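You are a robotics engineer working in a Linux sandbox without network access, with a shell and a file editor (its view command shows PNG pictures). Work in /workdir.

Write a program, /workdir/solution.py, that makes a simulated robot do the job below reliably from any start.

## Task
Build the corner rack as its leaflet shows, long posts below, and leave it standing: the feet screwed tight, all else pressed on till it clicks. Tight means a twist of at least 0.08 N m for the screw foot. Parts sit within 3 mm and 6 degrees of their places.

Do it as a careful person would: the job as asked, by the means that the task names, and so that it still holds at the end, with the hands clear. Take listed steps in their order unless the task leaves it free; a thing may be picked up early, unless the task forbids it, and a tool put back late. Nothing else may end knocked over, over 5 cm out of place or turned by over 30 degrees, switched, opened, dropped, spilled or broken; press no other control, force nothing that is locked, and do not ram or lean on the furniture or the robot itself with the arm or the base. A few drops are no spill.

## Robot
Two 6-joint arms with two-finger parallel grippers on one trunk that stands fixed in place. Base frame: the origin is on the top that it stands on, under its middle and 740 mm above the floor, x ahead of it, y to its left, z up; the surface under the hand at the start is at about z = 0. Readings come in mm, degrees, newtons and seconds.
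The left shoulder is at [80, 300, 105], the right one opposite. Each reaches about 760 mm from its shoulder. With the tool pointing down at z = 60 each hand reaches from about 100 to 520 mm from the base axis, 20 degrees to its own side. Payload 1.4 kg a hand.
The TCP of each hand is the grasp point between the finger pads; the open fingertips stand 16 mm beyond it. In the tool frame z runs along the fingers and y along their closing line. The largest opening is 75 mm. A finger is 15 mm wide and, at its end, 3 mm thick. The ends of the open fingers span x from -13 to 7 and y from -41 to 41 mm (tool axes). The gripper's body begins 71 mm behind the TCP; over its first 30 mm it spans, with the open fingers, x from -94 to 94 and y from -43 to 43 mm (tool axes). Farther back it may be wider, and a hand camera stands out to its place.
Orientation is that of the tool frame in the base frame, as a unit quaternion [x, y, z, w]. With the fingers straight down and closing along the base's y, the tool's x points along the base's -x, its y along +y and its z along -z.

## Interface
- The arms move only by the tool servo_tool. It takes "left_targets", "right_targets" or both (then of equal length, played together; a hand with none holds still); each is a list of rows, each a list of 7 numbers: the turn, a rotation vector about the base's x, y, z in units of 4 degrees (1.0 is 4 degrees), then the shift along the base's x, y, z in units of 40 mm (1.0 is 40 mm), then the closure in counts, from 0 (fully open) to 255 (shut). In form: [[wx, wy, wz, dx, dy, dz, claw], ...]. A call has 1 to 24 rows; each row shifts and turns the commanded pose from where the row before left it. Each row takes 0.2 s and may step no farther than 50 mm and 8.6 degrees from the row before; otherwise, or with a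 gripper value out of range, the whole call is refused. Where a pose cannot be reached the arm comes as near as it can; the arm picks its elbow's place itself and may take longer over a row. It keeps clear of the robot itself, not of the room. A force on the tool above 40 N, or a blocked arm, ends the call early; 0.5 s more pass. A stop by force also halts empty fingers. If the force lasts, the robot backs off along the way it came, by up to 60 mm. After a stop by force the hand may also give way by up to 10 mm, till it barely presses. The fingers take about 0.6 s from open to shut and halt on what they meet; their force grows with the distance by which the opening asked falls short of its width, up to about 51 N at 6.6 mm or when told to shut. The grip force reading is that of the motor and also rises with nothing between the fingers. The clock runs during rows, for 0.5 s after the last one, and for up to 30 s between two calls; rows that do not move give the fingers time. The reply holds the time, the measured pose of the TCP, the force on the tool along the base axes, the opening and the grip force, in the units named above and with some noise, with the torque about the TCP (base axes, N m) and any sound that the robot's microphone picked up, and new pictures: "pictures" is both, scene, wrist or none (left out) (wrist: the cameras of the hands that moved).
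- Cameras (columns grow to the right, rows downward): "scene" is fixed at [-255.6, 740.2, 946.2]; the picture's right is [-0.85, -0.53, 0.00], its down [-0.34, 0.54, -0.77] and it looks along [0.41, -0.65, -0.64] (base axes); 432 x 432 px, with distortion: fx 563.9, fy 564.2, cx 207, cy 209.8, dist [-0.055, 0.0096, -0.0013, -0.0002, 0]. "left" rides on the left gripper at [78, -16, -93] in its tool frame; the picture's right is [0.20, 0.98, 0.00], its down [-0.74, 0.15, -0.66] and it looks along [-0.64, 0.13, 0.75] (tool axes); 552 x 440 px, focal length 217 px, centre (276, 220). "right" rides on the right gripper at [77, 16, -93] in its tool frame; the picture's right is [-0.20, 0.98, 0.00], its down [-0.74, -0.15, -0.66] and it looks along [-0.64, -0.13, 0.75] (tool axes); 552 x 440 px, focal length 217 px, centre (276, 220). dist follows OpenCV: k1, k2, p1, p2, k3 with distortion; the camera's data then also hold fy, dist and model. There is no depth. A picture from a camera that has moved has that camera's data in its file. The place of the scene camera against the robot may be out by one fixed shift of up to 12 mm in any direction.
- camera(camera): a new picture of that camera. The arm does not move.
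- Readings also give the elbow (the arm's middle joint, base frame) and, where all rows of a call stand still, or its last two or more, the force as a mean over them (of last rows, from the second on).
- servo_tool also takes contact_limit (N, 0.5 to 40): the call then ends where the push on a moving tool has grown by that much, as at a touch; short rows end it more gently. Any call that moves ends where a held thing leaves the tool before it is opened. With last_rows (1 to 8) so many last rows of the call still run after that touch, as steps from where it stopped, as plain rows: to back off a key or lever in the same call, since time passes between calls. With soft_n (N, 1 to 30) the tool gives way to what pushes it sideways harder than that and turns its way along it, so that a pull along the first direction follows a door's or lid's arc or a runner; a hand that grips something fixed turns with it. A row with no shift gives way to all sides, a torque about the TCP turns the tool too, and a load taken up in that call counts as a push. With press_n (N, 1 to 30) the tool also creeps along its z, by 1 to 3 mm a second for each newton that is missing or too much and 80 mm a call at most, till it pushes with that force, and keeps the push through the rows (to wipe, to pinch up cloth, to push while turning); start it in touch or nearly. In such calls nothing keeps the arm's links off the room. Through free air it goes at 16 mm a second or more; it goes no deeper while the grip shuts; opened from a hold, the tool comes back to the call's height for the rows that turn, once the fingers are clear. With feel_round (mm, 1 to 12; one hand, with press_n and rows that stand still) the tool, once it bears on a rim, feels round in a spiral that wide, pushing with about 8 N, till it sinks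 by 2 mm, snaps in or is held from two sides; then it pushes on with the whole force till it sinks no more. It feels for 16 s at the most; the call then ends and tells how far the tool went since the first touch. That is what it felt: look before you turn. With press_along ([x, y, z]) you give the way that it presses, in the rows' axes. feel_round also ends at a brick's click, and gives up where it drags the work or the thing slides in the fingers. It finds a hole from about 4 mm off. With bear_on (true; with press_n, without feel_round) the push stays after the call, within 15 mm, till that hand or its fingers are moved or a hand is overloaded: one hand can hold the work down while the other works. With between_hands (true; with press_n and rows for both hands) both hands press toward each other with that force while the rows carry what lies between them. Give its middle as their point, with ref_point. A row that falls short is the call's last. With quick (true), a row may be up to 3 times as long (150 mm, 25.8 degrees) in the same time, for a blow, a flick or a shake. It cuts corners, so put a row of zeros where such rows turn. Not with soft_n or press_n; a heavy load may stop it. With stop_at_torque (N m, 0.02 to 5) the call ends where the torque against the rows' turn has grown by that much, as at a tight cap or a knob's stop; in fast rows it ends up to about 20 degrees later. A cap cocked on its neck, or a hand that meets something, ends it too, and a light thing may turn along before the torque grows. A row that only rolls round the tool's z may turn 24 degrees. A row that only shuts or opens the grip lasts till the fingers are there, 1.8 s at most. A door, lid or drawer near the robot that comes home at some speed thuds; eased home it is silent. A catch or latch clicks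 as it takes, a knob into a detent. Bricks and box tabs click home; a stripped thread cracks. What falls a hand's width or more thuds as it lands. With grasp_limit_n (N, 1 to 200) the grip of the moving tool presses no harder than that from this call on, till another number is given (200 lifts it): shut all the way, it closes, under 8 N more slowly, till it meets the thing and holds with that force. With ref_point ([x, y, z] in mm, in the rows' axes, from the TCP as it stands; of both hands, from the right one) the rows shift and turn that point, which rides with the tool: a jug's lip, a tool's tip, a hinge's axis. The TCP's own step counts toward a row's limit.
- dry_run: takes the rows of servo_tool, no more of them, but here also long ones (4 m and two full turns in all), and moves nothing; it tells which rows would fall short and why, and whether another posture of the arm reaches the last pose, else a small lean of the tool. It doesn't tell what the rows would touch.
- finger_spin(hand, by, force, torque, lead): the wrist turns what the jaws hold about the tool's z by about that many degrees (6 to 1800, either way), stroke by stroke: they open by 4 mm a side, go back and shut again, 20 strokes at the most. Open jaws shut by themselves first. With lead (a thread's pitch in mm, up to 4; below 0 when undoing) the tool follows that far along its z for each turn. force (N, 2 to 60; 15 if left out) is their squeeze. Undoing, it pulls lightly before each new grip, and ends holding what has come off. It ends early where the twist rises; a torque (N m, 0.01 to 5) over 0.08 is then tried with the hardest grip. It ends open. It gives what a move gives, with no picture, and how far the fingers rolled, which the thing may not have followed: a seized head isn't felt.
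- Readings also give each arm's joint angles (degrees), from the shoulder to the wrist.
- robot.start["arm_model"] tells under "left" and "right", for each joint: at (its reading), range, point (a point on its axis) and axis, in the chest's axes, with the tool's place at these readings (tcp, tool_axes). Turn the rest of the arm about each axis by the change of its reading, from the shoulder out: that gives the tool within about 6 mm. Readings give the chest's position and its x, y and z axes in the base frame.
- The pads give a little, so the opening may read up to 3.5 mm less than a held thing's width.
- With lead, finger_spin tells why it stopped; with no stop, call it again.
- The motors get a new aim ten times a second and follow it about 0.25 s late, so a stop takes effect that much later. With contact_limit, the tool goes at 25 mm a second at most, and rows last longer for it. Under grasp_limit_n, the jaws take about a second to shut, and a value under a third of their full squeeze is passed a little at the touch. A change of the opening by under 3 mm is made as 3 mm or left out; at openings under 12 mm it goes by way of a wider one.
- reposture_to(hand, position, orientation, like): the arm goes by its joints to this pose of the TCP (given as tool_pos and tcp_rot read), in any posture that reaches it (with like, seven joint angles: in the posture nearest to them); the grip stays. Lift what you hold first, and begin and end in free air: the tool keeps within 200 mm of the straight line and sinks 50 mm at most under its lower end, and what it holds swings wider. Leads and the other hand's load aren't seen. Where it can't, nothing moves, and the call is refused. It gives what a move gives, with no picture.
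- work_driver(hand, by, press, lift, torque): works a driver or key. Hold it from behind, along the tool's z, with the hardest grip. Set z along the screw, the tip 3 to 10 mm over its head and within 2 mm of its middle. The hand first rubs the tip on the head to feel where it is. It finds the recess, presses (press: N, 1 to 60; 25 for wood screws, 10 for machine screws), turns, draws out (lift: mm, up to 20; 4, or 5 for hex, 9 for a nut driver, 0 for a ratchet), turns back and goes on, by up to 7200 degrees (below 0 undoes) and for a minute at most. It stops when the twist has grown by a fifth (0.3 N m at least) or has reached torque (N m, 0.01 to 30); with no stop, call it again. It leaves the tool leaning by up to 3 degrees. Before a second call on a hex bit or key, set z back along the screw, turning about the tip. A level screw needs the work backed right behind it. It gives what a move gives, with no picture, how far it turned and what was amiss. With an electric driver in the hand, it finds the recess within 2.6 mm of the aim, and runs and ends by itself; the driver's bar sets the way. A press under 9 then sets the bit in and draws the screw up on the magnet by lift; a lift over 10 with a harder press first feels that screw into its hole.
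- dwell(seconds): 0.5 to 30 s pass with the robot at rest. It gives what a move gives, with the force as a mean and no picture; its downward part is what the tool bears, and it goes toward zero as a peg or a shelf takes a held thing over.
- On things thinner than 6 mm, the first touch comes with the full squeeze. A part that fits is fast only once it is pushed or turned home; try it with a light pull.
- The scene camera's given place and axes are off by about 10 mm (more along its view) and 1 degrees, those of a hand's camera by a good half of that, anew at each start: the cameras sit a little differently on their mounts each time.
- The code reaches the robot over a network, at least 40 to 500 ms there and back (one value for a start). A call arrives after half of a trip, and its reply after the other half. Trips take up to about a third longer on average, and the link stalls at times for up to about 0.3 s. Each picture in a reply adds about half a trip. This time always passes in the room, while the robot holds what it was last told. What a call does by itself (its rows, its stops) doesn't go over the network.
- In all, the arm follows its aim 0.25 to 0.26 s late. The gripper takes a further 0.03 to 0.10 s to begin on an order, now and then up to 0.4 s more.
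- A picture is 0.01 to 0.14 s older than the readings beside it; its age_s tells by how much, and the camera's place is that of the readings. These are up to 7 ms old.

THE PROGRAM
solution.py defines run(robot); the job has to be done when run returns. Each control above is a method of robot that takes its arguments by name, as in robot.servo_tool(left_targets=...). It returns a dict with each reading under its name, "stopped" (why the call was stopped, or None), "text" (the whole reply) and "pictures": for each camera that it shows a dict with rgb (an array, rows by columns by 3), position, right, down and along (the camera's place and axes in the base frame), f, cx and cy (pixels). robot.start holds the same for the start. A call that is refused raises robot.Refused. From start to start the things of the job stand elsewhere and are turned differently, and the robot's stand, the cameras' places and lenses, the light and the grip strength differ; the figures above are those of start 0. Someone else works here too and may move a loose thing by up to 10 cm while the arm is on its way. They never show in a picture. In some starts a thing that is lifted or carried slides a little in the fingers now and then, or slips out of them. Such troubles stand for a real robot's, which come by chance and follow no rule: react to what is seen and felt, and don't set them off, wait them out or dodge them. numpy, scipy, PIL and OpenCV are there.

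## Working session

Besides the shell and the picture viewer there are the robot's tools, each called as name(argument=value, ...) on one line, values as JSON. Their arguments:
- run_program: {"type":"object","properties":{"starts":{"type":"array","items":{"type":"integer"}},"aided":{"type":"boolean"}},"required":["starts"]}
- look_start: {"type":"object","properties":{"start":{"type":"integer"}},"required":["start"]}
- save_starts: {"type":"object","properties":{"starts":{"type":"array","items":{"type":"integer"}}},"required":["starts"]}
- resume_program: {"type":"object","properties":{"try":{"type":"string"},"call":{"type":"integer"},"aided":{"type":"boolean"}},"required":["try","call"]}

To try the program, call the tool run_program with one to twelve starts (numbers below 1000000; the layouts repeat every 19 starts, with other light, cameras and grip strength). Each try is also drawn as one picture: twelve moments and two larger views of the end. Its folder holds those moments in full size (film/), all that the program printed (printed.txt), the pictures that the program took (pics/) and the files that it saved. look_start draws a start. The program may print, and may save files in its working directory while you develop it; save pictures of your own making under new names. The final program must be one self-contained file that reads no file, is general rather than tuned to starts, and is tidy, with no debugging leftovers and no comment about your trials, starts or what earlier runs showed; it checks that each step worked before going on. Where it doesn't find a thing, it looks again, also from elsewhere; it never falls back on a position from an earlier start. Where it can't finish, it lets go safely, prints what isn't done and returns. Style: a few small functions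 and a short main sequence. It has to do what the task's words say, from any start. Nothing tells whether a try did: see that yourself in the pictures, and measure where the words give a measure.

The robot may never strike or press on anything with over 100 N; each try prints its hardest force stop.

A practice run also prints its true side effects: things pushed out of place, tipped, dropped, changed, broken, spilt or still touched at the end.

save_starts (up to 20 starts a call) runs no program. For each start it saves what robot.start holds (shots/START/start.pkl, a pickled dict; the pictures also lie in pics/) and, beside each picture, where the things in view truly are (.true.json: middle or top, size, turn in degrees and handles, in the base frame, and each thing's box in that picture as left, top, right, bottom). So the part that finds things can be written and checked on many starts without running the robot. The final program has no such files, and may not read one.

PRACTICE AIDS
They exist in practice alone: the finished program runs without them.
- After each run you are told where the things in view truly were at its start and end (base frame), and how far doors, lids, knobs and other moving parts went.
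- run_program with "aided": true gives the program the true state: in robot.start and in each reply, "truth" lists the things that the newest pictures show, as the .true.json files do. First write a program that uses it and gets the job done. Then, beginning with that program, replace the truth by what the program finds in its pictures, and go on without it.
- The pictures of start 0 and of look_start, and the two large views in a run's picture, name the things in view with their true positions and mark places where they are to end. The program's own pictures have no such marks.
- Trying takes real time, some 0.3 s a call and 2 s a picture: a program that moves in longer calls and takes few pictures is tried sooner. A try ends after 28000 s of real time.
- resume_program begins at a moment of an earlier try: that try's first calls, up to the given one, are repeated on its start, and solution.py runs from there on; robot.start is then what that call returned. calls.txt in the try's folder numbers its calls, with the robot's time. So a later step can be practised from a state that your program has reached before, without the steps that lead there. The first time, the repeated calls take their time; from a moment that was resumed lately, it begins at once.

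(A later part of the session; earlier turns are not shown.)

```bash
cd /workdir; cat src/k_rack.py src/l_main.py
```

```text
# ---------------------------------------------------------------- building upward

def in_sockets(name, tray, depth=SOCKET):
    return [(name, tray, shift(*socket, TRAY_HEIGHT - depth)) for socket in SOCKETS]


def on_posts(name, tray, post):
    return [(name, tray, shift(z=TRAY_HEIGHT + 2 * post.half[2] - 2 * SOCKET))]


# The leaflet's steps after the feet: the part, the tray that it goes on and its seat there.
STEPS = [*in_sockets("long post", "grey tray"), *on_posts("pink tray", "grey tray", LONG_POST),
         *in_sockets("short post", "pink tray"), *on_posts("white tray", "pink tray", SHORT_POST),
         *in_sockets("finial", "white tray", PEG), ("guard rail", "white tray", shift(RAIL_SOCKETS[0, 0], 0, TRAY_HEIGHT - PEG))]


def foresee(scene, site, step, part=None):
    """The errands for a step, were the rack built up to it at a site."""
    with scene.imagined():
        scene.the("grey tray").pose = site
        for name, tray, seat in STEPS[:step]:
            next(p for p in scene.loose(name) if p is not part).fit(scene.the(tray), seat)
        name, tray, seat = STEPS[step]
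        return errands_for(scene, [part or scene.loose(name)[0]], scene.the(tray).pose @ seat)


def lying(part, share=1.0):
    """A part set on the table the nearest useful way, with its middle over the origin; or tipped only a share of that way."""
    poses = turn(1, {TRAY: 0, TOP_TRAY: 0, FOOT: 0, RAIL: 72}.get(part.shape, 90)) @ turn(2, np.arange(0, 360, 2) * (len(equals(part.shape)) > 1))
    T = poses[np.argmax(poses[:, 2, :3] @ part.pose[2, :3])]
    rest = Rotation.align_vectors([T[2, :3]], [part.pose[2, :3]])[0].as_rotvec() * (1 - share)
    T = T @ pose(Rotation.from_rotvec(rest).as_matrix(), (0, 0, 0)) @ shift(*-part.shape.middle)
    return shift(z=-place(T, np.vstack(part.shape.pieces))[:, 2].min()) @ T


def detour_cost(errand):
    """The cost of an errand if its part is first laid down somewhere handy."""
    from_above = lean(lying(errand.part) @ errand.ways[:, None] @ errand.grips.tool).max(0) > 158
    return errand.grips.style[from_above].min(initial=np.inf) + (30 if lean(errand.part.pose) < 30 else 8)


def choose_site(scene):
    """Where the rack is best built: clear of the other things, and so that the hands can bring all of them."""
    tray = scene.the("grey tray")
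    x, y, yaw = grid(np.arange(260, 421, 20), np.arange(-140, 21, 20), np.arange(0, 360, 15))
    sites = shift(x, y, FOOT_HEIGHT) @ turn(2, yaw) @ shift(-SOCKETS[:, 0].mean())
    outlines, crowding = place(sites, TRAY.skin[::9])[..., :2], np.hypot(x - 330, y + 50) / 100
    for part in scene.parts:
        if not part.rides_on(tray):
            apart = cKDTree(place(part.pose, part.shape.skin)[:, :2]).query(outlines)[0].min(1)
            crowding += np.where(apart < 22, 4 if part.shape in (FINIAL, RAIL) else np.inf, 0) + 60 / np.maximum(apart, 22)
    best, least = None, np.inf
    for _ in range(80):
        k = crowding.argmin()
        cost = crowding[k]
        log = []  # DEV
        for step in (11, 7, 3, 10, 9, 8):
            if cost + 2 * (step > 8) < least:
                errands = foresee(scene, sites[k], step)
                detour = min(map(detour_cost, errands))
                cost += detour / 4 if STEPS[step][0] == "finial" else min(errands[0].cost, detour)
                log.append((round(float(errands[0].cost), 1), round(float(detour), 1)))  # DEV
            else:
                cost = np.inf
        if cost < least:
            best, least = sites[k], cost
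            chosen = x[k], y[k], yaw[k], round(crowding[k], 1), round(cost, 1), log  # DEV
        crowding[np.hypot(x - x[k], y - y[k]) + 3 * np.abs(yaw - yaw[k]) < 45] = np.inf
    if best is None:
        raise Trouble("there is no room to build the rack")
    print("   site", *chosen)  # DEV
    return best


def free_up(scene, part):
    """Ways to lift a part; one that is hemmed in is first pushed out. After a setback the fingers want more room."""
    if "tray" in part.name or lean(part.pose @ equals(part.shape)).min() < 30:
        grips = grips_for(part.shape)
        return Grips(np.vstack(equals(part.shape)[:, None] @ grips.tool), *np.tile(grips[1:], len(equals(part.shape))))
    for pushes in range(9):
        grips = rough_grips(part)
        cost = min(best_ways(arm, grips, part.pose, scene.obstacles(arm, part), 1).style.min(initial=np.inf) for arm in scene.arms)
        if cost < (6 if pushes < scene.setbacks % 2 else np.inf):
            return grips
        with contextlib.suppress(Unreachable):
            push_out(scene, part)
            park_both(scene)
            take_stock(scene, part.middle)
    raise Trouble(f"the fingers cannot get round the {part.name}")


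def lay_ready(scene, errands, keep_free=()):
    """Lays a part down so that one of its errands becomes easy; where the hand cannot tip it all the way, it topples the rest."""
    part, count = errands[0].part, 2500

    def awkwardness(T):
        T = T @ inv(lying(part, share)) @ lying(part)
        in_the_way = keep_free and clearances([(part.shape, T[None])], keep_free).min() < 15
        return np.inf if in_the_way else min(errand.plan(T)[0] for errand in errands)

    grips = free_up(scene, part)
    x, y, yaw = RANDOM.uniform([130, -520, 0], [540, 260, 360], (count, 3)).T
    spots = shift(x, y) @ turn(2, yaw)
    reach = np.abs(norm(spots[:, :3, 3] - min(errands, key=detour_cost).arm.base) - 290)
    spots = spots[np.argsort(reach + norm(spots[:, :3, 3] - part.middle) / 3)]
    for share in (1, 0.75, 0.55, 0.2):
        with contextlib.suppress(Unreachable):
            return relocate(scene, part, spots @ lying(part, share), awkwardness, grips)
    raise Trouble(f"there is no better place for the {part.name}")


def clear_site(scene, site):
    """Lays out the rail and the finials that are near the site, so that they can be fetched once the rack stands."""
    footprint = [(TRAY, shift(z=-FOOT_HEIGHT) @ site)]
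    for step, part in zip((11, 8, 9, 10), scene.named("guard rail") + scene.named("finial")):
        apart = TRAY.distance(place(inv(footprint[0][1]) @ part.pose, part.shape.skin), 200).min()
        errands = foresee(scene, site, step, part) if apart < 110 else None
        if errands and (apart < 15 or errands[0].cost > 12):
            lay_ready(scene, errands, footprint)


def stand_up(scene):
    """Stands the grey tray on its feet where the rack is best built."""
    tray, site = scene.the("grey tray"), choose_site(scene)
    clear_site(scene, site)
    if lean(tray.pose) > 90:
        turn_over(scene, tray, site)
    elif norm(gap(tray.pose, site, TRAY.middle)) > 20:
        relocate(scene, tray, site[None], lambda T: 0, grips_for(TRAY))
    if lean(tray.pose) > 6:
        raise Trouble("the grey tray does not stand on its feet")


def take_for(scene, name, goal):
    """Picks up a part in a way that suits its goal, laying it down differently first if need be."""
    for arm in filter(scene.held, scene.arms):
        return arm, scene.held(arm)
    for _ in range(3):
        errands = errands_for(scene, scene.loose(name), goal)
        if errands[0].cost < min(12 + min(map(detour_cost, errands)), 99):
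            print("==", name, errands[0].arm.name, errands[0].part.middle, round(errands[0].cost, 1), "tilt", round(180 - lean(errands[0].grip.tool)))  # DEV
            fetch(scene, errands[0].arm, errands[0].part, errands[0].grip)
            return errands[0].arm, errands[0].part
        lay_ready(scene, [errand for errand in errands if errand.part is errands[0].part])
    raise Trouble(f"the {name} cannot be taken in a way that suits its place")


def line_up(scene, arm, part, tray, goal):
    """Measures a held part against the tray under it, with both hands' cameras."""
    arm.settle(shift(z=RISE) @ goal @ inv(part.offset), 3)
    shots, under = [arm.look()], np.vstack([place(p.pose, p.shape.skin) for p in scene.parts if p.root is tray.root])
    under = under[np.argsort(part.shape.distance(place(inv(goal), under), 99))[:600]]
    points = np.vstack([RANDOM.choice(place(part.pose, part.shape.skin), 30), RANDOM.choice(under, 30)])
    for reading in choose_views(scene, arm.other, points, 3, [shots[0].camera[:3, 3]]):
        travel(scene, arm.other, reading)
        shots.append(arm.other.look())
        if min(refit(scene, thing, shots[-1:], ANY_WAY).quality for thing in (part, tray)) > 0.58:
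            break
    measure_together(scene, arm, part, tray, shots)
    park(scene, arm.other)


def put_in(scene, name, tray, seat):
    """Brings a part, lowers it into its sockets and lets it go; any but a tray only when it has clicked."""
    arm, part = take_for(scene, name, tray.pose @ seat)
    goal = carry(scene, arm, part, tray.pose @ seat)
    seat, point = inv(tray.pose) @ goal, push_point(part)
    for _ in range(4):
        line_up(scene, arm, part, tray, tray.pose @ seat)
        is_in = touch_down(arm, tray.pose @ seat @ inv(part.offset), spot(part.offset, point)) < 8
        if is_in and ("tray" in name or push_till_click(arm)):
            part.fit(tray, seat)
            release(arm, part.grip.opening)
            return part
    raise Trouble(f"the {name} does not go into its socket")


def push_point(part):
    """The point of a part that lies in the middle of its pegs or sockets."""
    lower_end = np.array([0, 0, 2 * part.shape.middle[2] * ("post" in part.name and lean(part.pose) > 90)])
    return np.r_[SOCKETS.mean(0), FLOOR_TOP] if "tray" in part.name else lower_end


def push_till_click(arm):
    """Pushes down from where the tool is and lets up again, ever harder, till a click is heard. Returns whether it was."""
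    swell = np.interp(np.arange(19), [-1, 7, 10, 18], [0, 1, 1, 0])
    for force in PUSHES:
        if not arm.link.clicked:
            aims = arm.model.reading_for(arm.pose) + arm.strain(arm.pose, -force * UP, TIP) * swell[:, None]
            tool = arm.pose  # DEV
            arm.follow(aims.clip(JOINT_LOW, JOINT_HIGH))
            print("      push", force, arm.link.clicked, gap(arm.pose, tool, TIP), arm.read("ft_force"), np.abs(aims - arm.reading).max().round(1))  # DEV
    return arm.link.clicked


def press_tray(scene, tray):
    """Presses a tray onto its posts with the fingertips."""
    options = []
    for arm in scene.arms:
        tools = shift(z=2) @ touches(arm, place(tray.pose, [push_point(tray)]), np.arange(0, 57, 8))
        costs = station_costs(arm, tools, SHUT, scene.obstacles(arm)) + 7 * push_costs(arm, tools)
        costs += RANDOM.uniform(0, scene.setbacks, len(tools))
        options.append((costs.min(), arm, tools[costs.argmin()]))
    cost, arm, tool = min(options, key=lambda option: option[0])
    if not np.isfinite(cost):
        raise Trouble(f"no hand can press on the {tray.name}")
    print("   press", tray.name, arm.name, round(cost, 1), "tilt", round(180 - lean(tool)), push_costs(arm, tool))  # DEV
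    touch_down(arm, hover_over(scene, arm, tray, tool), TIP)
    push_till_click(arm)
    release(arm, SHUT)


def press_on(scene, name, tray_name, seat):
    """Does one step of the leaflet: sets a part in its place and pushes till it clicks."""
    tray = scene.the(tray_name)
    part = scene.seated(tray, seat) or put_in(scene, name, tray, seat)
    if not scene.link.clicked:
        park_both(scene)
        press_tray(scene, part)
    if not scene.link.clicked:
        raise Missing(part, "did not click")
    part.fit(tray, part.seat, fast=True)


# ---------------------------------------------------------------- the job

def free_hand(scene, arm, for_good):
    """What a hand holds goes back to where it lay, but it keeps a part from the block; what it has dropped counts as lost."""
    part, touching = scene.held(arm), scene.free(arm, arm.reading[None])[0] < 5
    if part and arm.opening > 0.4 * part.grip.width:
        if touching:
            arm.glide(shift(z=RISE) @ arm.pose)
        if for_good or part.shape not in (FOOT, LONG_POST, SHORT_POST) or 30 < lean(part.origin) < 150:
            set_down(scene, arm, part, part.origin)
    elif part:
        part.hand_to(None)
        part.pose, part.lost = shift(z=10 - part.middle[2]) @ part.pose, True
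        arm.open_to(part.grip.opening)
    elif arm.claw == 255:
        release(arm, arm.opening + SPARE)
    elif touching:
        with contextlib.suppress(Stopped):
            release(arm, arm.opening)


def free_hands(scene, for_good=False):
    """Frees both hands and takes them away."""
    for arm in sorted(scene.arms, key=lambda a: (scene.held(a) is not None, a is scene.arms[0])):
        free_hand(scene, arm, for_good)
    park_both(scene)


def level_rack(scene):
    """Takes out the lean and the height that measurements have given to the grey tray and all that is on it."""
    grey = scene.the("grey tray")
    top = max((p for p in scene.parts if "tray" in p.name and p.root is grey), key=lambda p: p.middle[2])
    if min(lean(grey.pose), 180 - lean(grey.pose)) < 5:
        rise = (inv(grey.pose) @ top.pose)[2, 3] + FOOT_HEIGHT * (lean(grey.pose) < 90)
        top.shift_to(shift(z=rise) @ laid_flat(top.pose, TRAY))


def persist(scene, step, *arguments):
    """Does a step; after any trouble it frees the hands, looks again and takes the step up anew."""
    trouble, scene.link.clicked = None, False
    for scene.setbacks in range(7):
        try:
            if trouble:
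                free_hands(scene)
                suspects = [p for p in scene.parts if p.lost] + [getattr(trouble, "part", scene.the("grey tray"))]
                take_stock(scene, suspects[0].middle)
            level_rack(scene)
            step(scene, *arguments)
            return free_hands(scene)
        except Trouble as caught:
            trouble = caught
            print(f"{trouble}; trying again")
            _tb.print_exc(file=_lf[0], limit=-4) if isinstance(trouble, Stopped) else 0  # DEV
    raise trouble


def leaflet():
    """The steps of the job in their order, each with its name."""
    return [("foot", screw_foot)] * 3 + [("turning the grey tray over", stand_up)] + [(step[0], press_on, *step) for step in STEPS]


def run(robot):
    scene, to_do = None, leaflet()
    try:
        scene = first_stock(Link(robot))
        while to_do:
            persist(scene, *to_do[0][1:])
            to_do.pop(0)
        print("The rack stands: the feet are tight and all else has clicked home.")
    except Trouble as trouble:
        print(f"Stopping, as {trouble}. Not done: {', '.join(step[0] for step in to_do)}.")
        if scene:
            with contextlib.suppress(Trouble):
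                free_hands(scene, for_good=True)
```

```bash
cd /workdir; cat src/g_plan.py
```

```text
# ---------------------------------------------------------------- planning

MARGIN, BACK = 16.0, 36.0  # the clearance kept on the way, and the length of a straight approach
SPARE, RISE = 14.0, 28.0  # how much wider than a part the fingers open, and how far it is lifted straight up
SHUT, TIP = 4.0, (-1, 0, 17)  # the opening of fingers that press on something, and where they press
PUSHES = (18, 23, 30)  # newtons with which a part is pushed till it clicks
SPINS = turn(2, np.arange(0, 360, 15))


class Scene:
    """The parts of the job and the fixed things around them."""

    def __init__(self, arms):
        self.arms, self.link, self.parts, self.fixtures, self.setbacks = arms, arms[0].link, [], [], 0

    def add(self, name, shape, T, carrier=None):
        self.parts.append(Part(name, shape, T))
        self.parts[-1].hand_to(carrier)
        return self.parts[-1]

    def named(self, name):
        return [part for part in self.parts if part.name == name]

    def loose(self, name):
        return [part for part in self.named(name) if not part.fitted]

    def the(self, name):
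        return self.named(name)[0]

    def held(self, arm):
        return next((part for part in self.parts if part.carrier is arm), None)

    def seated(self, tray, seat):
        """The part that sits at a seat of a tray, if any."""
        return next((p for p in self.parts if p.fitted and p.carrier is tray and norm(gap(p.seat, seat, p.shape.middle)[3:]) < 1), None)

    def things(self, *left_out):
        """Shapes and poses of the parts, without those that ride on the given parts or arms."""
        return [(p.shape, p.pose) for p in self.parts if not p.lost and not any(map(p.rides_on, left_out))]

    def riding(self, carrier, poses):
        """Shapes and poses of what rides on a part or an arm, were that at the given poses."""
        return [(p.shape, poses @ inv(carrier.pose) @ p.pose) for p in self.parts if p.rides_on(carrier)]

    def besides(self, *parts):
        return [(p.shape, p.pose) for p in self.parts if not p.lost and p not in parts]

    def obstacles(self, arm, *left_out):
        other = arm.other
        return self.things(arm, *left_out) + self.fixtures + [TABLE] + other.body(other.reading, other.opening)

    @contextlib.contextmanager
    def imagined(self):
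        """Lets the parts be moved about in thought, and puts them back."""
        saved = [dict(vars(part)) for part in self.parts]
        try:
            yield
        finally:
            for part, state in zip(self.parts, saved):
                vars(part).update(state)

    def room_for(self, part, poses):
        """The clearance of a part from all else on the table, at each of some poses."""
        return clearances(self.riding(part, poses), self.things(part) + self.fixtures).min(0)

    def free(self, arm, readings):
        """The clearance of an arm and its load at each of some readings."""
        load = self.riding(arm, arm.model.true_pose(readings))
        return arm_clearances(arm.body(readings, arm.opening) + load, self.obstacles(arm)).min(0)


def clearances(moving, obstacles):
    """For each obstacle and each pose of the moving shapes, the distance between them, up to FAR."""
    result = np.full((len(obstacles), *moving[0][1].shape[:-2]), FAR)
    for shape, poses in moving:
        centres, points = spot(poses, shape.middle), None
        for row, (obstacle, T) in zip(result, obstacles):
            back = inv(T)
            near = obstacle.distance(place(back, centres), -np.inf) < shape.reach + FAR
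            if near.any():
                points = place(poses, shape.skin) if points is None else points
                pads = shape.pads if obstacle.reach < 700 else 0  # a wall has no corner to poke between the points
                row[near] = np.minimum(row[near], (obstacle.distance(place(back, points[near])) - pads).min(-1))
    return result


def arm_clearances(body, obstacles):
    """The clearances of an arm's body from the obstacles, and last that of its hand from its own upper arm."""
    upper_arm, back = body[0][0], inv(body[0][1])
    return np.vstack([clearances(body[1:], obstacles), clearances([(s, back @ T) for s, T in body[4:]], [(upper_arm, np.eye(4))])])


def route(scene, arm, goal):
    """Postures to pass through, the goal included, that keep the arm and its load clear of everything."""
    ends = np.array([arm.aim, goal])
    end_points, end_free = arm.model.true_pose(ends)[:, :3, 3], scene.free(arm, ends)

    def clear(readings, margin):
        away = norm(arm.model.true_pose(readings)[:, None, :3, 3] - end_points)
        return scene.free(arm, readings) >= np.minimum((end_free - 2 + margin * away / 100).min(1), margin)

    def passable(a, b, margin):
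        line = joint_line(a, b, 10)
        return all(clear(line[k::3], margin).all() for k in range(min(3, len(line))))

    def length(a, b):
        return norm((a - b) * [1, 1, 0.8, 0.5, 0.5, 0.3])

    if passable(*ends, MARGIN):
        return [goal]
    trees = [[[end]] for end in ends]
    for margin, spread in itertools.product((MARGIN, MARGIN * 0.6, MARGIN * 0.3), (1, 2, 0.4, 3)):
        vias = ends[0] + np.clip(RANDOM.uniform(-0.4, 1.4, (150, 1)), 0, 1) * (goal - ends[0])
        vias += spread * (RANDOM.normal(size=(150, 6)) * [6, 8, 8, 10, 8, 10] + [0, -10, 0, -3, 0, 0])
        vias = vias[arm.model.room(vias) > 3]
        vias = vias[clear(vias, margin)]
        for via in vias[np.argsort(length(vias, ends[0]) + length(vias, goal))][:30]:
            nearby = [tree[:1] + sorted(tree[1:], key=lambda path: length(path[-1], via))[:1] for tree in trees]
            joined = [next((path for path in paths if passable(path[-1], via, margin)), None) for paths in nearby]
            if all(joined):
                return [*joined[0][1:], via, *joined[1][::-1]]
            for tree, path in zip(trees, joined):
                tree += [path + [via]] if path else []
    raise Trouble(f"the {arm.name} arm finds no free way")


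class Grips(collections.namedtuple("Grips", "tool style width opening")):
    """Ways to hold a part: the tool's pose in its frame, a cost, the width between the pads and the opening before."""

    @classmethod
    def of(cls, tools, styles, widths, spare=SPARE):
        return cls(np.array(tools), *np.broadcast_arrays(np.zeros(len(tools)) + styles, widths, widths + spare))

    def only(self, chosen):
        return Grips(*(field[chosen] for field in self))


@functools.cache
def grips_for(shape):
    if shape in (TRAY, TOP_TRAY):
        holds = [(side_wall(s, 7.75, 15, [along])[0], 45 * s, abs(along - 52) / 25) for s in (1, -1) for along in (38, 52, 68, 88)]
        holds += [(arc(SIDE + 8.2, 15, [a])[0], a + 90, 0.3 + abs(a) / 12) for a in ((-12, 0, 12) if shape is TOP_TRAY else (-24, -12, 0, 12, 24))]
        ways = [(tool_at(p, along + flip, tilt) @ shift(z=-8), cost + abs(tilt) / 80)
                for p, along, cost in holds for flip in (0, 180) for tilt in (-12, 0, 12, 24, 34, 44)]
        width = 2.5
    elif shape is RAIL:
        x, bend = RAIL_SOCKETS[0, 0], norm(RAIL_SOCKETS[0])
        ways = [(shift(-x) @ turn(2, a) @ shift(bend, 0, 44.2) @ turn(1, side) @ tool_at((0, 0, 0), 90 + flip, tilt) @ shift(z=-14),
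                 abs(a) / 25 + abs(side) / 90 + abs(tilt) / 60)
                for a in (-12, 0, 12) for side in range(-105, 106, 15) for flip in (0, 180) for tilt in (-15, 0, 15, 30, 42)]
        width = 6.4
    else:
        height, depths, width = {FOOT: (22, [12], 27.2), FINIAL: (20, [11], 21.0)}.get(shape, (2 * shape.half[2] - 14, [4, 12], 14.0))
        ways = [(tool_at((0, 0, height + 3 * abs(np.sin(np.radians(2 * tilt)))), 0, tilt) @ shift(z=-depth), abs(tilt) / 70 + depth / 40)
                for tilt in (-100, -90, -80, -70, -60, -52, -25, -12, 0, 10, 20, 28, 36, 44, 64, 72, 80, 90, 100) for depth in depths]
    grips = Grips.of(*zip(*ways), width)
    fingers = [(FINGERS[s], grips.tool @ shift(y=s * grips.opening / 2)) for s in (1, -1)]
    return grips.only(clearances(fingers, [(shape, np.eye(4))])[0] > 1)


def rough_grips(part, count=20000, spare=5.5):
    """Ways to lift a small part from any side, good enough to lay it down elsewhere."""
    tools = tool_at((0, 0, 0), RANDOM.uniform(0, 360, count), 48 * RANDOM.random(count) ** 0.7, RANDOM.uniform(0, 360, count))
    pieces = [place(part.pose, piece) for piece in part.shape.pieces]
    corners = np.vstack(pieces)
    if part.shape in (FOOT, FINIAL):
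        across = tools[:, :3, 1] @ corners.T
        a, b = corners[across.argmin(1)], corners[across.argmax(1)]
    else:
        rods = np.array([piece.reshape(2, -1, 3).mean(1) for piece in pieces])[RANDOM.integers(len(pieces), size=count)]
        along = rods[:, 1] - rods[:, 0]
        tools[:, :3, 1] = unit(np.cross(tools[:, :3, 2], along))
        tools[:, :3, 0] = np.cross(tools[:, :3, 1], tools[:, :3, 2])
        middle = rods[:, 0] + along * RANDOM.uniform(0.15, 0.85, (count, 1))
        a, b = [middle + tools[:, :3, 1] * grips_for(part.shape).width[0] / 2 * s for s in (-1, 1)]
    skew, width, rake = np.abs(np.einsum("ni,nij->jn", b - a, tools[:, :3, :3]))
    tools[:, :3, 3] = (a + b) / 2
    tools = tools @ shift(1 + RANDOM.uniform(-1, 1, count) * np.maximum(3.5 - skew / 2, 0), 0, rake / 2 - TIP[2])
    lowest = place(tools, box((-8, 6), [0], [TIP[2]]))[..., 2].min(1) - np.abs(tools[:, 2, 1]) * ((width + spare) / 2 + 3)
    bite, slant = np.minimum((lowest - corners[:, 2].min() - 0.5) / -tools[:, 2, 2], 6), np.hypot(skew, rake) / width
    grips = Grips.of(inv(part.pose) @ tools @ shift(z=bite), 3 / np.maximum(bite, 1) + 2 * slant, width, spare)
    return grips.only((bite > 1.5) & (skew < 10) & (slant < 0.5))


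def equals(shape):
    """The turns that leave a part as it is."""
    if shape in (LONG_POST, SHORT_POST):
        return np.vstack([SPINS, SPINS @ shift(z=2 * shape.half[2]) @ turn(0, 180)])
    return SPINS if shape in (FOOT, FINIAL) else np.eye(4)[None]


def station_costs(arm, tools, opening, obstacles):
    """How awkward it is to bring the hand to each pose along its fingers and to rise from it; inf if impossible."""
    costs, first, opening = np.zeros(len(tools)), None, np.broadcast_to(opening, len(tools))
    for share, before, after in ((1, 0, 0), (0.3, 0, BACK / 2), (0.3, 0, BACK), (0.3, RISE, 0)):
        possible = np.flatnonzero(np.isfinite(costs))
        readings = arm.model.reading_for(shift(z=before) @ tools[possible] @ shift(z=-after))
        first = readings if first is None else first
        room = np.where(np.abs(readings - first[possible]).max(-1) < 40, arm.model.room(readings), 0)
        costs[possible] += np.where(room > 2.5, 2 * share / np.maximum(room, 1), np.inf)
        readings, possible = readings[room > 2.5], possible[room > 2.5]
        if len(possible):
            clear = arm_clearances(arm.body(readings, opening[possible]), obstacles)
            costs[possible] += share * np.where(clear > 0.2, 6 / (np.abs(clear) + 2) - 6 / (FAR + 2), np.inf).sum(0)
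    return costs


def grip_costs(arm, grips, poses, obstacles):
    """The costs of gripping or letting go a part at each of some poses (rows) in each way (columns)."""
    tools = poses[:, None] @ grips.tool
    return station_costs(arm, tools.reshape(-1, 4, 4), np.tile(grips.opening, len(poses)), obstacles).reshape(tools.shape[:2])


def push_costs(arm, tools):
    """How much a firm push down would strain the arm at some tool poses; inf if a joint could not aim that far."""
    strain = arm.strain(tools, -PUSHES[1] * UP, TIP)
    return np.where(joint_room(arm.model.reading_for(tools) + strain) > 0.5, np.abs(strain).max(-1) / 20, np.inf)


def best_ways(arm, grips, T, obstacles, count=40):
    """The cheapest ways to grip or let go a part at a pose, with what each costs there."""
    costs = grip_costs(arm, grips, T[None], obstacles)[0] + grips.style
    return grips._replace(style=costs).only(np.argsort(costs)[:min(count, np.isfinite(costs).sum())])


class Errand:
    """Bringing a part to a goal with one arm, past the obstacles as they stand now."""

    def __init__(self, scene, arm, part, goal, grips=None):
        self.arm, self.part, self.obstacles, self.ways = arm, part, scene.obstacles(arm, part), equals(part.shape)
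        grips = grips or grips_for(part.shape)
        costs = grip_costs(arm, grips, goal @ self.ways, self.obstacles) + grips.style
        costs = (costs + (push_costs(arm, (goal @ self.ways)[:, None] @ grips.tool) if part.shape.tint is BRASS else 0)).min(0)
        costs += RANDOM.uniform(0, 2 * scene.setbacks, len(costs))  # after a setback another grip gets its chance
        self.grips = grips._replace(style=costs).only(np.isfinite(costs))
        self.cost, self.grip = self.plan(part.pose)

    def plan(self, T):
        """The cost and the best grip, if the part lay at T."""
        costs = grip_costs(self.arm, self.grips, T @ self.ways, self.obstacles) + self.grips.style
        if not np.isfinite(costs).any():
            return np.inf, None
        way, grip = np.unravel_index(costs.argmin(), costs.shape)
        return costs.min(), self.grips.only(grip)._replace(tool=self.ways[way] @ self.grips.tool[grip])


def errands_for(scene, parts, goal, grips=None):
    """The ways to bring one of some parts to a goal, cheapest first."""
    errands = [Errand(scene, arm, part, goal, grips) for part in parts for arm in scene.arms]
    return sorted(errands, key=lambda errand: (errand.cost, norm(errand.part.middle - errand.arm.base)))


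def tips_at(tools, points, opening):
    """Tool poses, turned as given, that have the lowest corner of the fingertips at the level of points and their middle over them."""
    tips = place(tools, box((-8, 6), (-3 - opening / 2, 3 + opening / 2), [TIP[2]]))
    return shift(*(points - np.c_[tips.mean(1)[:, :2], tips[..., 2].min(1)]).T) @ tools


def touches(arm, points, tilts):
    """Tool poses that set the nearly shut fingertips on any of some points, from various sides."""
    k, toward, tilt, roll = grid(range(len(points)), [-25, 0, 25], tilts, [-90, -45, 0, 45, 90])
    return tips_at(tool_at((0, 0, 0), heading(points[k] - arm.base) + toward, tilt, roll), points[k], SHUT)


def choose_views(scene, arm, points, count, apart_from=()):
    """Readings from which an arm's camera sees the points well, each from another direction."""
    centre, number = points.mean(0), 600
    toward = heading(centre - arm.base) + RANDOM.uniform(-45, 45, number)
    tools = tool_at((0, 0, 0), toward, RANDOM.uniform(-10, 55, number), RANDOM.uniform(-110, 110, number))
    distance = RANDOM.uniform(170, 250, (number, 1)) + norm(points - centre).max() / 2
    tools[:, :3, 3] = centre - (tools @ arm.model.mount @ shift(*(distance * unit(np.array([0, -0.55, 1]))).T))[:, :3, 3]
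    readings = arm.model.reading_for(tools)
    readings = readings[arm.model.room(readings) > 5][:120]
    views = [View(arm, q) for q in readings[scene.free(arm, readings) > FAR - 1][:50]] if len(readings) else []
    if not views:
        return []
    blockers, rays = scene.things() + arm.other.body(arm.other.reading, arm.other.opening), np.array([v.camera[:3, 3] - centre for v in views])
    worth = np.array([v.sees(points, blockers).mean() for v in views]) * unit(rays)[:, 2].clip(0.3, 0.7) ** 0.5 / norm(rays)
    chosen, taken = [], [unit(p - centre) for p in apart_from]
    for _ in range(count):
        novelty = np.min([norm(np.cross(unit(rays), ray)) for ray in taken], axis=0) if taken else 1
        best = np.argmax(worth * (novelty + 0.1))
        chosen, taken = chosen + [views[best].reading], taken + [unit(rays[best])]
    return chosen
```

```bash
cd /workdir; cat src/h_skills.py src/h_stock.py
```

```text
# ---------------------------------------------------------------- looking, picking and putting

RESTING, LAID_DOWN, IN_HAND = [2, 2, 4, 4, 4, 0.5], [2, 2, 12, 5, 5, 0.5], [1, 6, 1, 3, 0.5, 3]
SOCKET, PEG = 14.0, 12.0  # the depth of a socket, and the length of the peg of a foot or a finial


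class Missing(Trouble):
    """A part is not where it was last seen."""

    def __init__(self, part, what="is not where it was"):
        super().__init__(f"the {part.name} {what}")
        self.part = part


class Unreachable(Trouble):
    """The hands find no way to move a part."""


def travel(scene, arm, goal):
    """Takes an arm along a free way to the given readings."""
    arm.follow(route(scene, arm, goal))
    arm.aim = arm.aim - arm.lead / 4  # a stop leaves the robot's command some way off the aim; this wears that off


def park(scene, arm):
    goal = polar(arm, *PARKED)
    if norm(goal - arm.aim) > 3:
        travel(scene, arm, goal)


def park_both(scene):
    first, second = sorted(scene.arms, key=lambda a: -a.pose[2, 3])
    with contextlib.suppress(Trouble):
        park(scene, first)
    park(scene, second)
    park(scene, first)


def refit(scene, part, shots, doubt, axes=np.eye(4)):
    """The fit of a part, and of all that is fast with it, near its known pose; while that is poor, it is tried again from other poses."""
    group = [p for p in scene.parts if p is part or p.root is part.root and p.shape is not FOOT]
    attached = [(p.shape, inv(part.pose) @ p.pose) for p in group if p is not part]
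    blockers = scene.besides(*group) + [pair for arm in {s.arm.other for s in shots} for pair in arm.body(arm.reading, arm.opening)]
    blockers += [(SHADE, arm.pose) for arm in scene.arms if part.carrier is arm]

    def guesses():
        by_holes = trays_in(shots[0], part.middle[2]).get(part.name.split()[0]) if "tray" in part.name else None
        yield from [by_holes.pose] if by_holes and lean(inv(part.pose) @ by_holes.pose) < 30 else []
        for step in RANDOM.normal(size=(12, 6)) * doubt @ np.kron(np.eye(2), axes[:3, :3]).T * np.linspace(0, 1.5, 12)[:, None]:
            yield nudge(part.pose, step, part.shape.middle)

    best = Fit(part.shape, part.pose, shots, doubt, blockers, (6, 4, 3, 2, 1.5, 1.5), axes, attached)
    for guess in guesses() if best.quality < 0.6 else []:
        fit = Fit(part.shape, guess, shots, doubt, blockers, (10, 7, 4, 3, 2, 1.5), axes, attached)
        best = fit if fit.hits > 1.15 * best.hits else best
        if best.quality > 0.6:
            break
    best.err = truth_err(part, best.pose)  # DEV
    return best


def measure(scene, part, shots, doubt=RESTING, axes=np.eye(4)):
    """Corrects a part's pose from new pictures."""
    fit = refit(scene, part, shots, doubt, axes=axes)
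    print(f"   measure {part.name} q{fit.quality:.2f} h{fit.hits}", gap(fit.pose, part.pose, part.shape.middle), "err", fit.err)  # DEV
    if fit.quality < 0.4:
        raise Missing(part)
    part.shift_to(fit.pose if part.carrier else rested(part.shape, fit.pose))


def measure_together(scene, arm, part, tray, shots):
    """Corrects the poses of a held part and of the tray that it goes to. The other hand's camera may be a little out."""
    things, doubts = (part, tray), np.r_[IN_HAND, 1, 1, 4, 4, 4, 2, 1, 1, 1, 2.5, 2.5, 2.5]
    fits = [(k, shot, refit(scene, thing, [shot], ANY_WAY)) for k, thing in enumerate(things) for shot in shots]
    print("   together", part.name, [(k, s.arm.name[0], round(f.quality, 2), f.hits, f.err) for k, s, f in fits])  # DEV
    fits = [(k, shot, fit) for k, shot, fit in fits if fit.quality > 0.4 and fit.hits > 20]
    fits = [entry for entry in fits if entry[1].arm is arm or sum(entry[1] is shot for _, shot, _ in fits) == 2]
    for k, thing in enumerate(things):
        if not any(k == seen for seen, _, _ in fits):
            raise Missing(thing)
    axes, guesses = np.kron(np.eye(2), arm.pose[:3, :3]), [thing.pose for thing in things]
    pinch = spot(inv(part.pose), arm.pose[:3, 3])

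    def unpack(x):
        held, base, slip = (x * doubts).reshape(3, 6)
        return [nudge(guesses[0], axes @ held, pinch), nudge(guesses[1], base, TRAY.middle)], nudge(np.eye(4), slip, arm.pose[:3, 3])

    def misses(x):
        poses, slip = unpack(x)
        return np.concatenate([x] + [fit.weights @ gap(fit.pose, poses[k] if shot.arm is arm else slip @ poses[k], things[k].shape.middle)
                                     for k, shot, fit in fits])

    solution = least_squares(misses, np.zeros(18), loss="soft_l1", f_scale=2.5)
    dump("together", part=scene.parts.index(part), tray=scene.parts.index(tray), arm=arm.name, shots=[s.k for s in shots], scene=scene, out=unpack(solution.x)[0])  # DEV
    print("      ", solution.x * doubts, round(solution.cost, 1))  # DEV
    for thing, T in zip(things, unpack(solution.x)[0]):
        thing.shift_to(T)


def grasp(scene, arm, part, grip):
    """Shuts the fingers on a part in a given way."""
    arm.open_to(grip.opening)
    travel(scene, arm, arm.model.reading_for(part.pose @ grip.tool @ shift(z=-BACK)))
    measure(scene, part, [arm.look()], ANY_WAY if part.carrier is arm.other else RESTING)
    tool = part.pose @ grip.tool
    arm.settle(tool @ shift(z=-BACK / 2), 1.5)
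    if arm.settle(tool, 0.9, (0, 0, 12)) > 4:
        raise Missing(part, "is not met where it was seen")
    arm.grip()
    print(f"   gripped {part.name} at {arm.opening} of {grip.width:.1f}", gap(tool, arm.pose))  # DEV
    if not 0.4 * grip.width < arm.opening < grip.width + 3:
        raise Missing(part)
    part.grip = grip


def check_hold(scene, arm, part):
    """Makes sure that a part is still between the fingers, and sees how one that sticks far out sits there."""
    if arm.opening < 0.4 * part.grip.width:
        raise Missing(part, "has slipped out")
    if part.shape.reach > 60:
        with contextlib.suppress(Missing):
            measure(scene, part, [arm.look()], IN_HAND, arm.pose)


def fetch(scene, arm, part, grip):
    """Picks a part up."""
    if scene.held(arm):
        set_down(scene, arm, scene.held(arm), scene.held(arm).origin)
    grasp(scene, arm, part, grip)
    part.origin, part.carrier, part.offset, part.seat = part.pose, arm, inv(grip.tool), None
    arm.settle(shift(z=RISE) @ arm.pose, 4)
    check_hold(scene, arm, part)


def release(arm, opening):
    """Opens the fingers and backs the hand off along them."""
    tool = arm.pose
    arm.follow([arm.reading], 6)
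    arm.open_to(opening)
    arm.glide(tool @ shift(z=-BACK))


def carry(scene, arm, part, goal):
    """Takes a held part to some way above a goal. Returns the goal, turned as the arm reaches it best."""
    goals = goal @ equals(part.shape)
    costs = station_costs(arm, shift(z=4) @ goals @ inv(part.offset), part.grip.width, scene.obstacles(arm))
    costs += np.minimum(push_costs(arm, goals @ inv(part.offset)), 20) * (part.shape.tint is BRASS)
    if not np.isfinite(costs.min()):
        raise Trouble(f"the {part.name} cannot be put in its place as it is held")
    hovers = arm.model.reading_for(shift(z=RISE + np.linspace(0, part.shape.reach / 4, 6)) @ goals[costs.argmin()] @ inv(part.offset))
    travel(scene, arm, hovers[arm.model.room(hovers) > 2.5][-1])
    check_hold(scene, arm, part)
    return goals[costs.argmin()]


def touch_down(arm, tool, point):
    """Lowers a point of the tool on the line to a pose till it meets something. Returns how far above that it is."""
    for height, within in ((SOCKET + 9, 1.5), (SOCKET + 4, 0.8)):
        arm.settle(shift(z=height) @ tool, within, point)
    lead = arm.lead
    for height in np.arange(SOCKET, -8, -3):
        arm.follow([arm.model.reading_for(shift(z=height) @ tool) + lead], 2)
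        above = gap(arm.pose, tool, point)[5]
        if above > height + 6:
            break
    print("      down", height, gap(arm.pose, tool, point), arm.read("ft_force"))  # DEV
    return above


def set_down(scene, arm, part, goal):
    """Sets a held part down gently and sees how it lies."""
    goal = carry(scene, arm, part, goal)
    touch_down(arm, goal @ inv(part.offset), spot(part.offset, part.shape.middle))
    part.carrier, part.offset = None, goal
    release(arm, part.grip.opening)
    measure(scene, part, [arm.look()], LAID_DOWN)


def relocate(scene, part, spots, awkwardness, grips):
    """Moves a part to the best of some poses on the table; `awkwardness` tells what the next step would cost there."""
    grips = grips.only(lean(spots[0] @ grips.tool) > 130)
    spots, options = spots[scene.room_for(part, spots) > 20][:400], []
    for arm in scene.arms:
        obstacles = scene.obstacles(arm, part)
        ways = best_ways(arm, grips, part.pose, obstacles, 200)
        ways = ways.only(np.unique(np.geomspace(1, max(len(ways.style), 1), 20).astype(int))[:len(ways.style)] - 1)
        for T in spots if len(ways.style) else []:
            costs = grip_costs(arm, ways, T[None], obstacles)[0] + ways.style
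            cost = costs.min() + (awkwardness(T) if np.isfinite(costs.min()) else 0)
            if np.isfinite(cost):
                options.append((cost, arm, ways.only(costs.argmin()), T))
                if len(options) % 5 == 0:
                    break
    if not options:
        raise Unreachable(f"there is no better place for the {part.name}")
    _, arm, grip, T = min(options, key=lambda option: option[0])
    print("   relocate", part.name, arm.name, part.middle, spot(T, part.shape.middle), np.array([o[0] for o in options]))  # DEV
    fetch(scene, arm, part, grip)
    set_down(scene, arm, part, T)
    park(scene, arm)


def ways_out(scene, arm, part):
    """Free straight moves of a part toward open ground within an arm's reach, best first."""
    toward, length = grid(np.arange(0, 360, 8), [25, 45, 70, 100, 150, 220])
    paths = part.middle + arc(1, 0, toward)[:, None] * np.linspace(0, length, 16).T[..., None]
    worth = RANDOM.uniform(0, 1 + scene.setbacks, len(length)) - length / 12 - np.maximum(np.abs(norm(paths[:, -1] - arm.base) - 340) - 170, 0)
    for shape, T in scene.things(part) + scene.fixtures:
        room = shape.distance(place(inv(T), paths), 100)
        worth -= np.maximum(35 - room[:, -1], 0) + np.maximum(80 - room[:, -1], 0) / 2 * (shape.half[2] > 100)
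        worth[room.min(1) < np.minimum(room[:, 0] - 1, 13)] = -np.inf
    return (paths[:, -1] - part.middle)[np.argsort(-worth)[:min(40, np.isfinite(worth).sum())]]


def push_out(scene, part, count=1500, opening=8):
    """Pushes a part that the fingers cannot get round some way toward open ground."""
    arm, corners = min(scene.arms, key=lambda a: norm(part.middle - a.base)), place(part.pose, part.shape.skin)
    tools = tool_at((0, 0, 0), RANDOM.uniform(0, 360, count), RANDOM.uniform(0, 40, count), RANDOM.uniform(0, 360, count))
    for move in ways_out(scene, arm, part):
        behind = part.middle + unit(move) * (((corners - part.middle) @ unit(move)).min() - 14)
        starts = tips_at(tools, np.r_[behind[:2], corners[:, 2].min() + 3], opening)
        stroke = unit(move) * (min(norm(move), 70) + 7)
        costs = station_costs(arm, starts, opening, scene.obstacles(arm))
        for share in (0.3, 0.65, 1):
            possible = np.isfinite(costs)
            costs[possible] += station_costs(arm, shift(*share * stroke) @ starts[possible], opening, scene.obstacles(arm, part))
        if np.isfinite(costs.min()):
            break
    else:
        raise Unreachable(f"the fingers cannot get at the {part.name}")
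    tool, before = starts[costs.argmin()], part.middle
    print("   push out", part.name, part.middle, move, costs.min())  # DEV
    arm.open_to(opening)
    travel(scene, arm, arm.model.reading_for(tool @ shift(z=-BACK)))
    measure(scene, part, [arm.look()])
    tool = shift(*(part.middle - before) * [1, 1, 0]) @ tool
    arm.settle(tool @ shift(z=-BACK / 2), 1.5)
    arm.settle(tool, 0.9, TIP)
    for share in np.linspace(0.25, 1, 4):
        arm.glide(shift(*share * stroke) @ tool, 4)
    arm.glide(shift(*(stroke - 3 * unit(move))) @ tool @ shift(z=-BACK))
    part.pose, part.lost = shift(*stroke) @ part.pose, True


# ---------------------------------------------------------------- keeping track of the parts

def look_over(scene, shots, near):
    """New pictures of the spots of the table that too few pictures show, those near a given point first."""
    spots = np.stack(grid(np.arange(130, 600, 20), np.arange(-570, 250, 20), [10.0]), 1)
    spots[BLOCK.distance(place(inv(scene.the("block").pose), spots)) < 0, 2] += BLOCK_TOP
    spots = spots[np.min([shape.distance(place(inv(T), spots)) for shape, T in scene.things() + scene.fixtures], 0) > 6]
    counts = sum((s.sees(spots, scene.things()) & (norm(spots - s.camera[:3, 3]) < 380) for s in shots), np.zeros(len(spots)))
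    poor, added = spots[counts < 4], []
    for _ in range(3):
        if len(poor) == 0:
            break
        patches = norm(poor[:, None] - poor) < 75
        patch = patches[np.argmax(patches.sum(1) / (100 + norm(poor - near)) ** 2)]
        arm = min(scene.arms, key=lambda a: norm(poor[patch].mean(0) - a.base))
        for reading in choose_views(scene, arm, poor[patch], 3):
            travel(scene, arm, reading)
            added.append(arm.look())
        park(scene, arm)
        poor = poor[~patch]
    return added


def find_small_parts(scene, shots):
    """Finds lost parts by their colour."""
    for tint in (BRASS, BLACK):
        lost = sorted((p for p in scene.parts if p.lost and p.shape.tint is tint), key=lambda p: p.shape is RAIL)
        if lost:
            top = 120 if any("post" in p.name for p in lost) else 62
            cloud = Cloud(shots, tint, (110, -590, 1), (610, 260, top), scene.things() + scene.fixtures[:3])
        for part in lost * 2:
            fit = part.lost and find_loose(part.shape, cloud, scene.things())
            if fit:
                part.carrier, part.offset, part.lost = None, rested(part.shape, fit.pose), False
                cloud.remove(part.shape, part.pose)


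def find_tray(tray, shots):
    """Finds a lost tray by its holes."""
    fits = [trays_in(shot, tray.middle[2] if tray.fitted else 15).get(tray.name.split()[0]) for shot in shots]
    if any(fits):
        tray.shift_to(max(filter(None, fits), key=lambda fit: fit.hits).pose)
        tray.lost = False


def seek(scene, shots):
    """Finds the lost parts, looking again from elsewhere as long as one is missing."""
    new = shots
    for _ in range(5):
        for part in scene.parts:
            if part.lost and "tray" in part.name:
                find_tray(part, new)
        find_small_parts(scene, shots)
        lost = [p for p in scene.parts if p.lost]
        print("   seek: lost", [p.name for p in lost], len(shots))  # DEV
        if not lost:
            return
        new = look_over(scene, shots, lost[0].middle)
        shots = shots + new
    raise Trouble(f"the {lost[0].name} is nowhere to be seen")


def take_stock(scene, near):
    """Looks at the things around a point again, and seeks those that are not where they were."""
    shots, block = look_over(scene, [], near), scene.the("block")
    for part in sorted(scene.parts, key=lambda p: -p.shape.reach):
        covered = any(p.carrier is part and p.fitted and "tray" in p.name for p in scene.parts)
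        if part.lost or covered or part.carrier in scene.arms or part.fast and "tray" not in part.name:
            continue
        views = best_views(shots, part.shape, part.pose, scene.besides(part), 3)
        if len(views) < 3 or views[-1].sees(place(part.pose, part.shape.skin[::5]), scene.besides(part)).mean() < 0.5:
            continue
        fit = refit(scene, part, views, FLAT if part is block else ANY_WAY if part.fitted and not part.fast else RESTING)
        print(f"   stock {part.name} q{fit.quality:.2f} h{fit.hits}", gap(fit.pose, part.pose, part.shape.middle)) if fit.quality < 0.55 else 0  # DEV
        if part is block:
            part.pose = max(fit, fit if fit.quality > 0.4 else find_block(shots), key=lambda f: f.hits).pose
        elif fit.quality < 0.4:
            part.lost, part.seat = True, part.seat if part.fast else None
        else:
            part.shift_to(fit.pose if part.carrier else rested(part.shape, fit.pose))
            if part.fitted and part.shape is not FOOT and norm(gap(part.offset, part.seat, part.shape.middle)[3:]) > 9:
                part.seat = None
    seek(scene, shots)


def first_stock(link):
    """Surveys the table, calibrates the arms and finds all parts."""
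    for arm in link.arms:
        arm.follow([polar(arm, *RAISED)])
    left, right = shots = [survey(arm) for arm in link.arms]
    sightings = [Sighting(name, shot, fit) for shot in left + right for name, fit in trays_in(shot).items()]
    trays = calibrate(link.arms, sightings, [fingertip_pixels(own) for own in shots])
    for shot in left + right:
        shot.locate()
    scene = Scene(link.arms)
    scene.fixtures = find_fixtures(left + right, trays)
    for name, shape in (("grey", TRAY), ("pink", TRAY), ("white", TOP_TRAY)):
        scene.add(f"{name} tray", shape, trays.get(name, shift(300))).lost = name not in trays
    block = scene.add("block", BLOCK, find_block(right).pose)
    for name, shape, z in (("foot", FOOT, 9), ("short post", SHORT_POST, 5), ("long post", LONG_POST, 5)):
        for y in BLOCK_COLUMNS:
            scene.add(name, shape, block.pose @ shift(BLOCK_ROWS[name], y, z), block)
    for name, shape in [("guard rail", RAIL)] + [("finial", FINIAL)] * 3:
        scene.add(name, shape, block.pose).lost = True
    seek(scene, left + right)
    return scene
```

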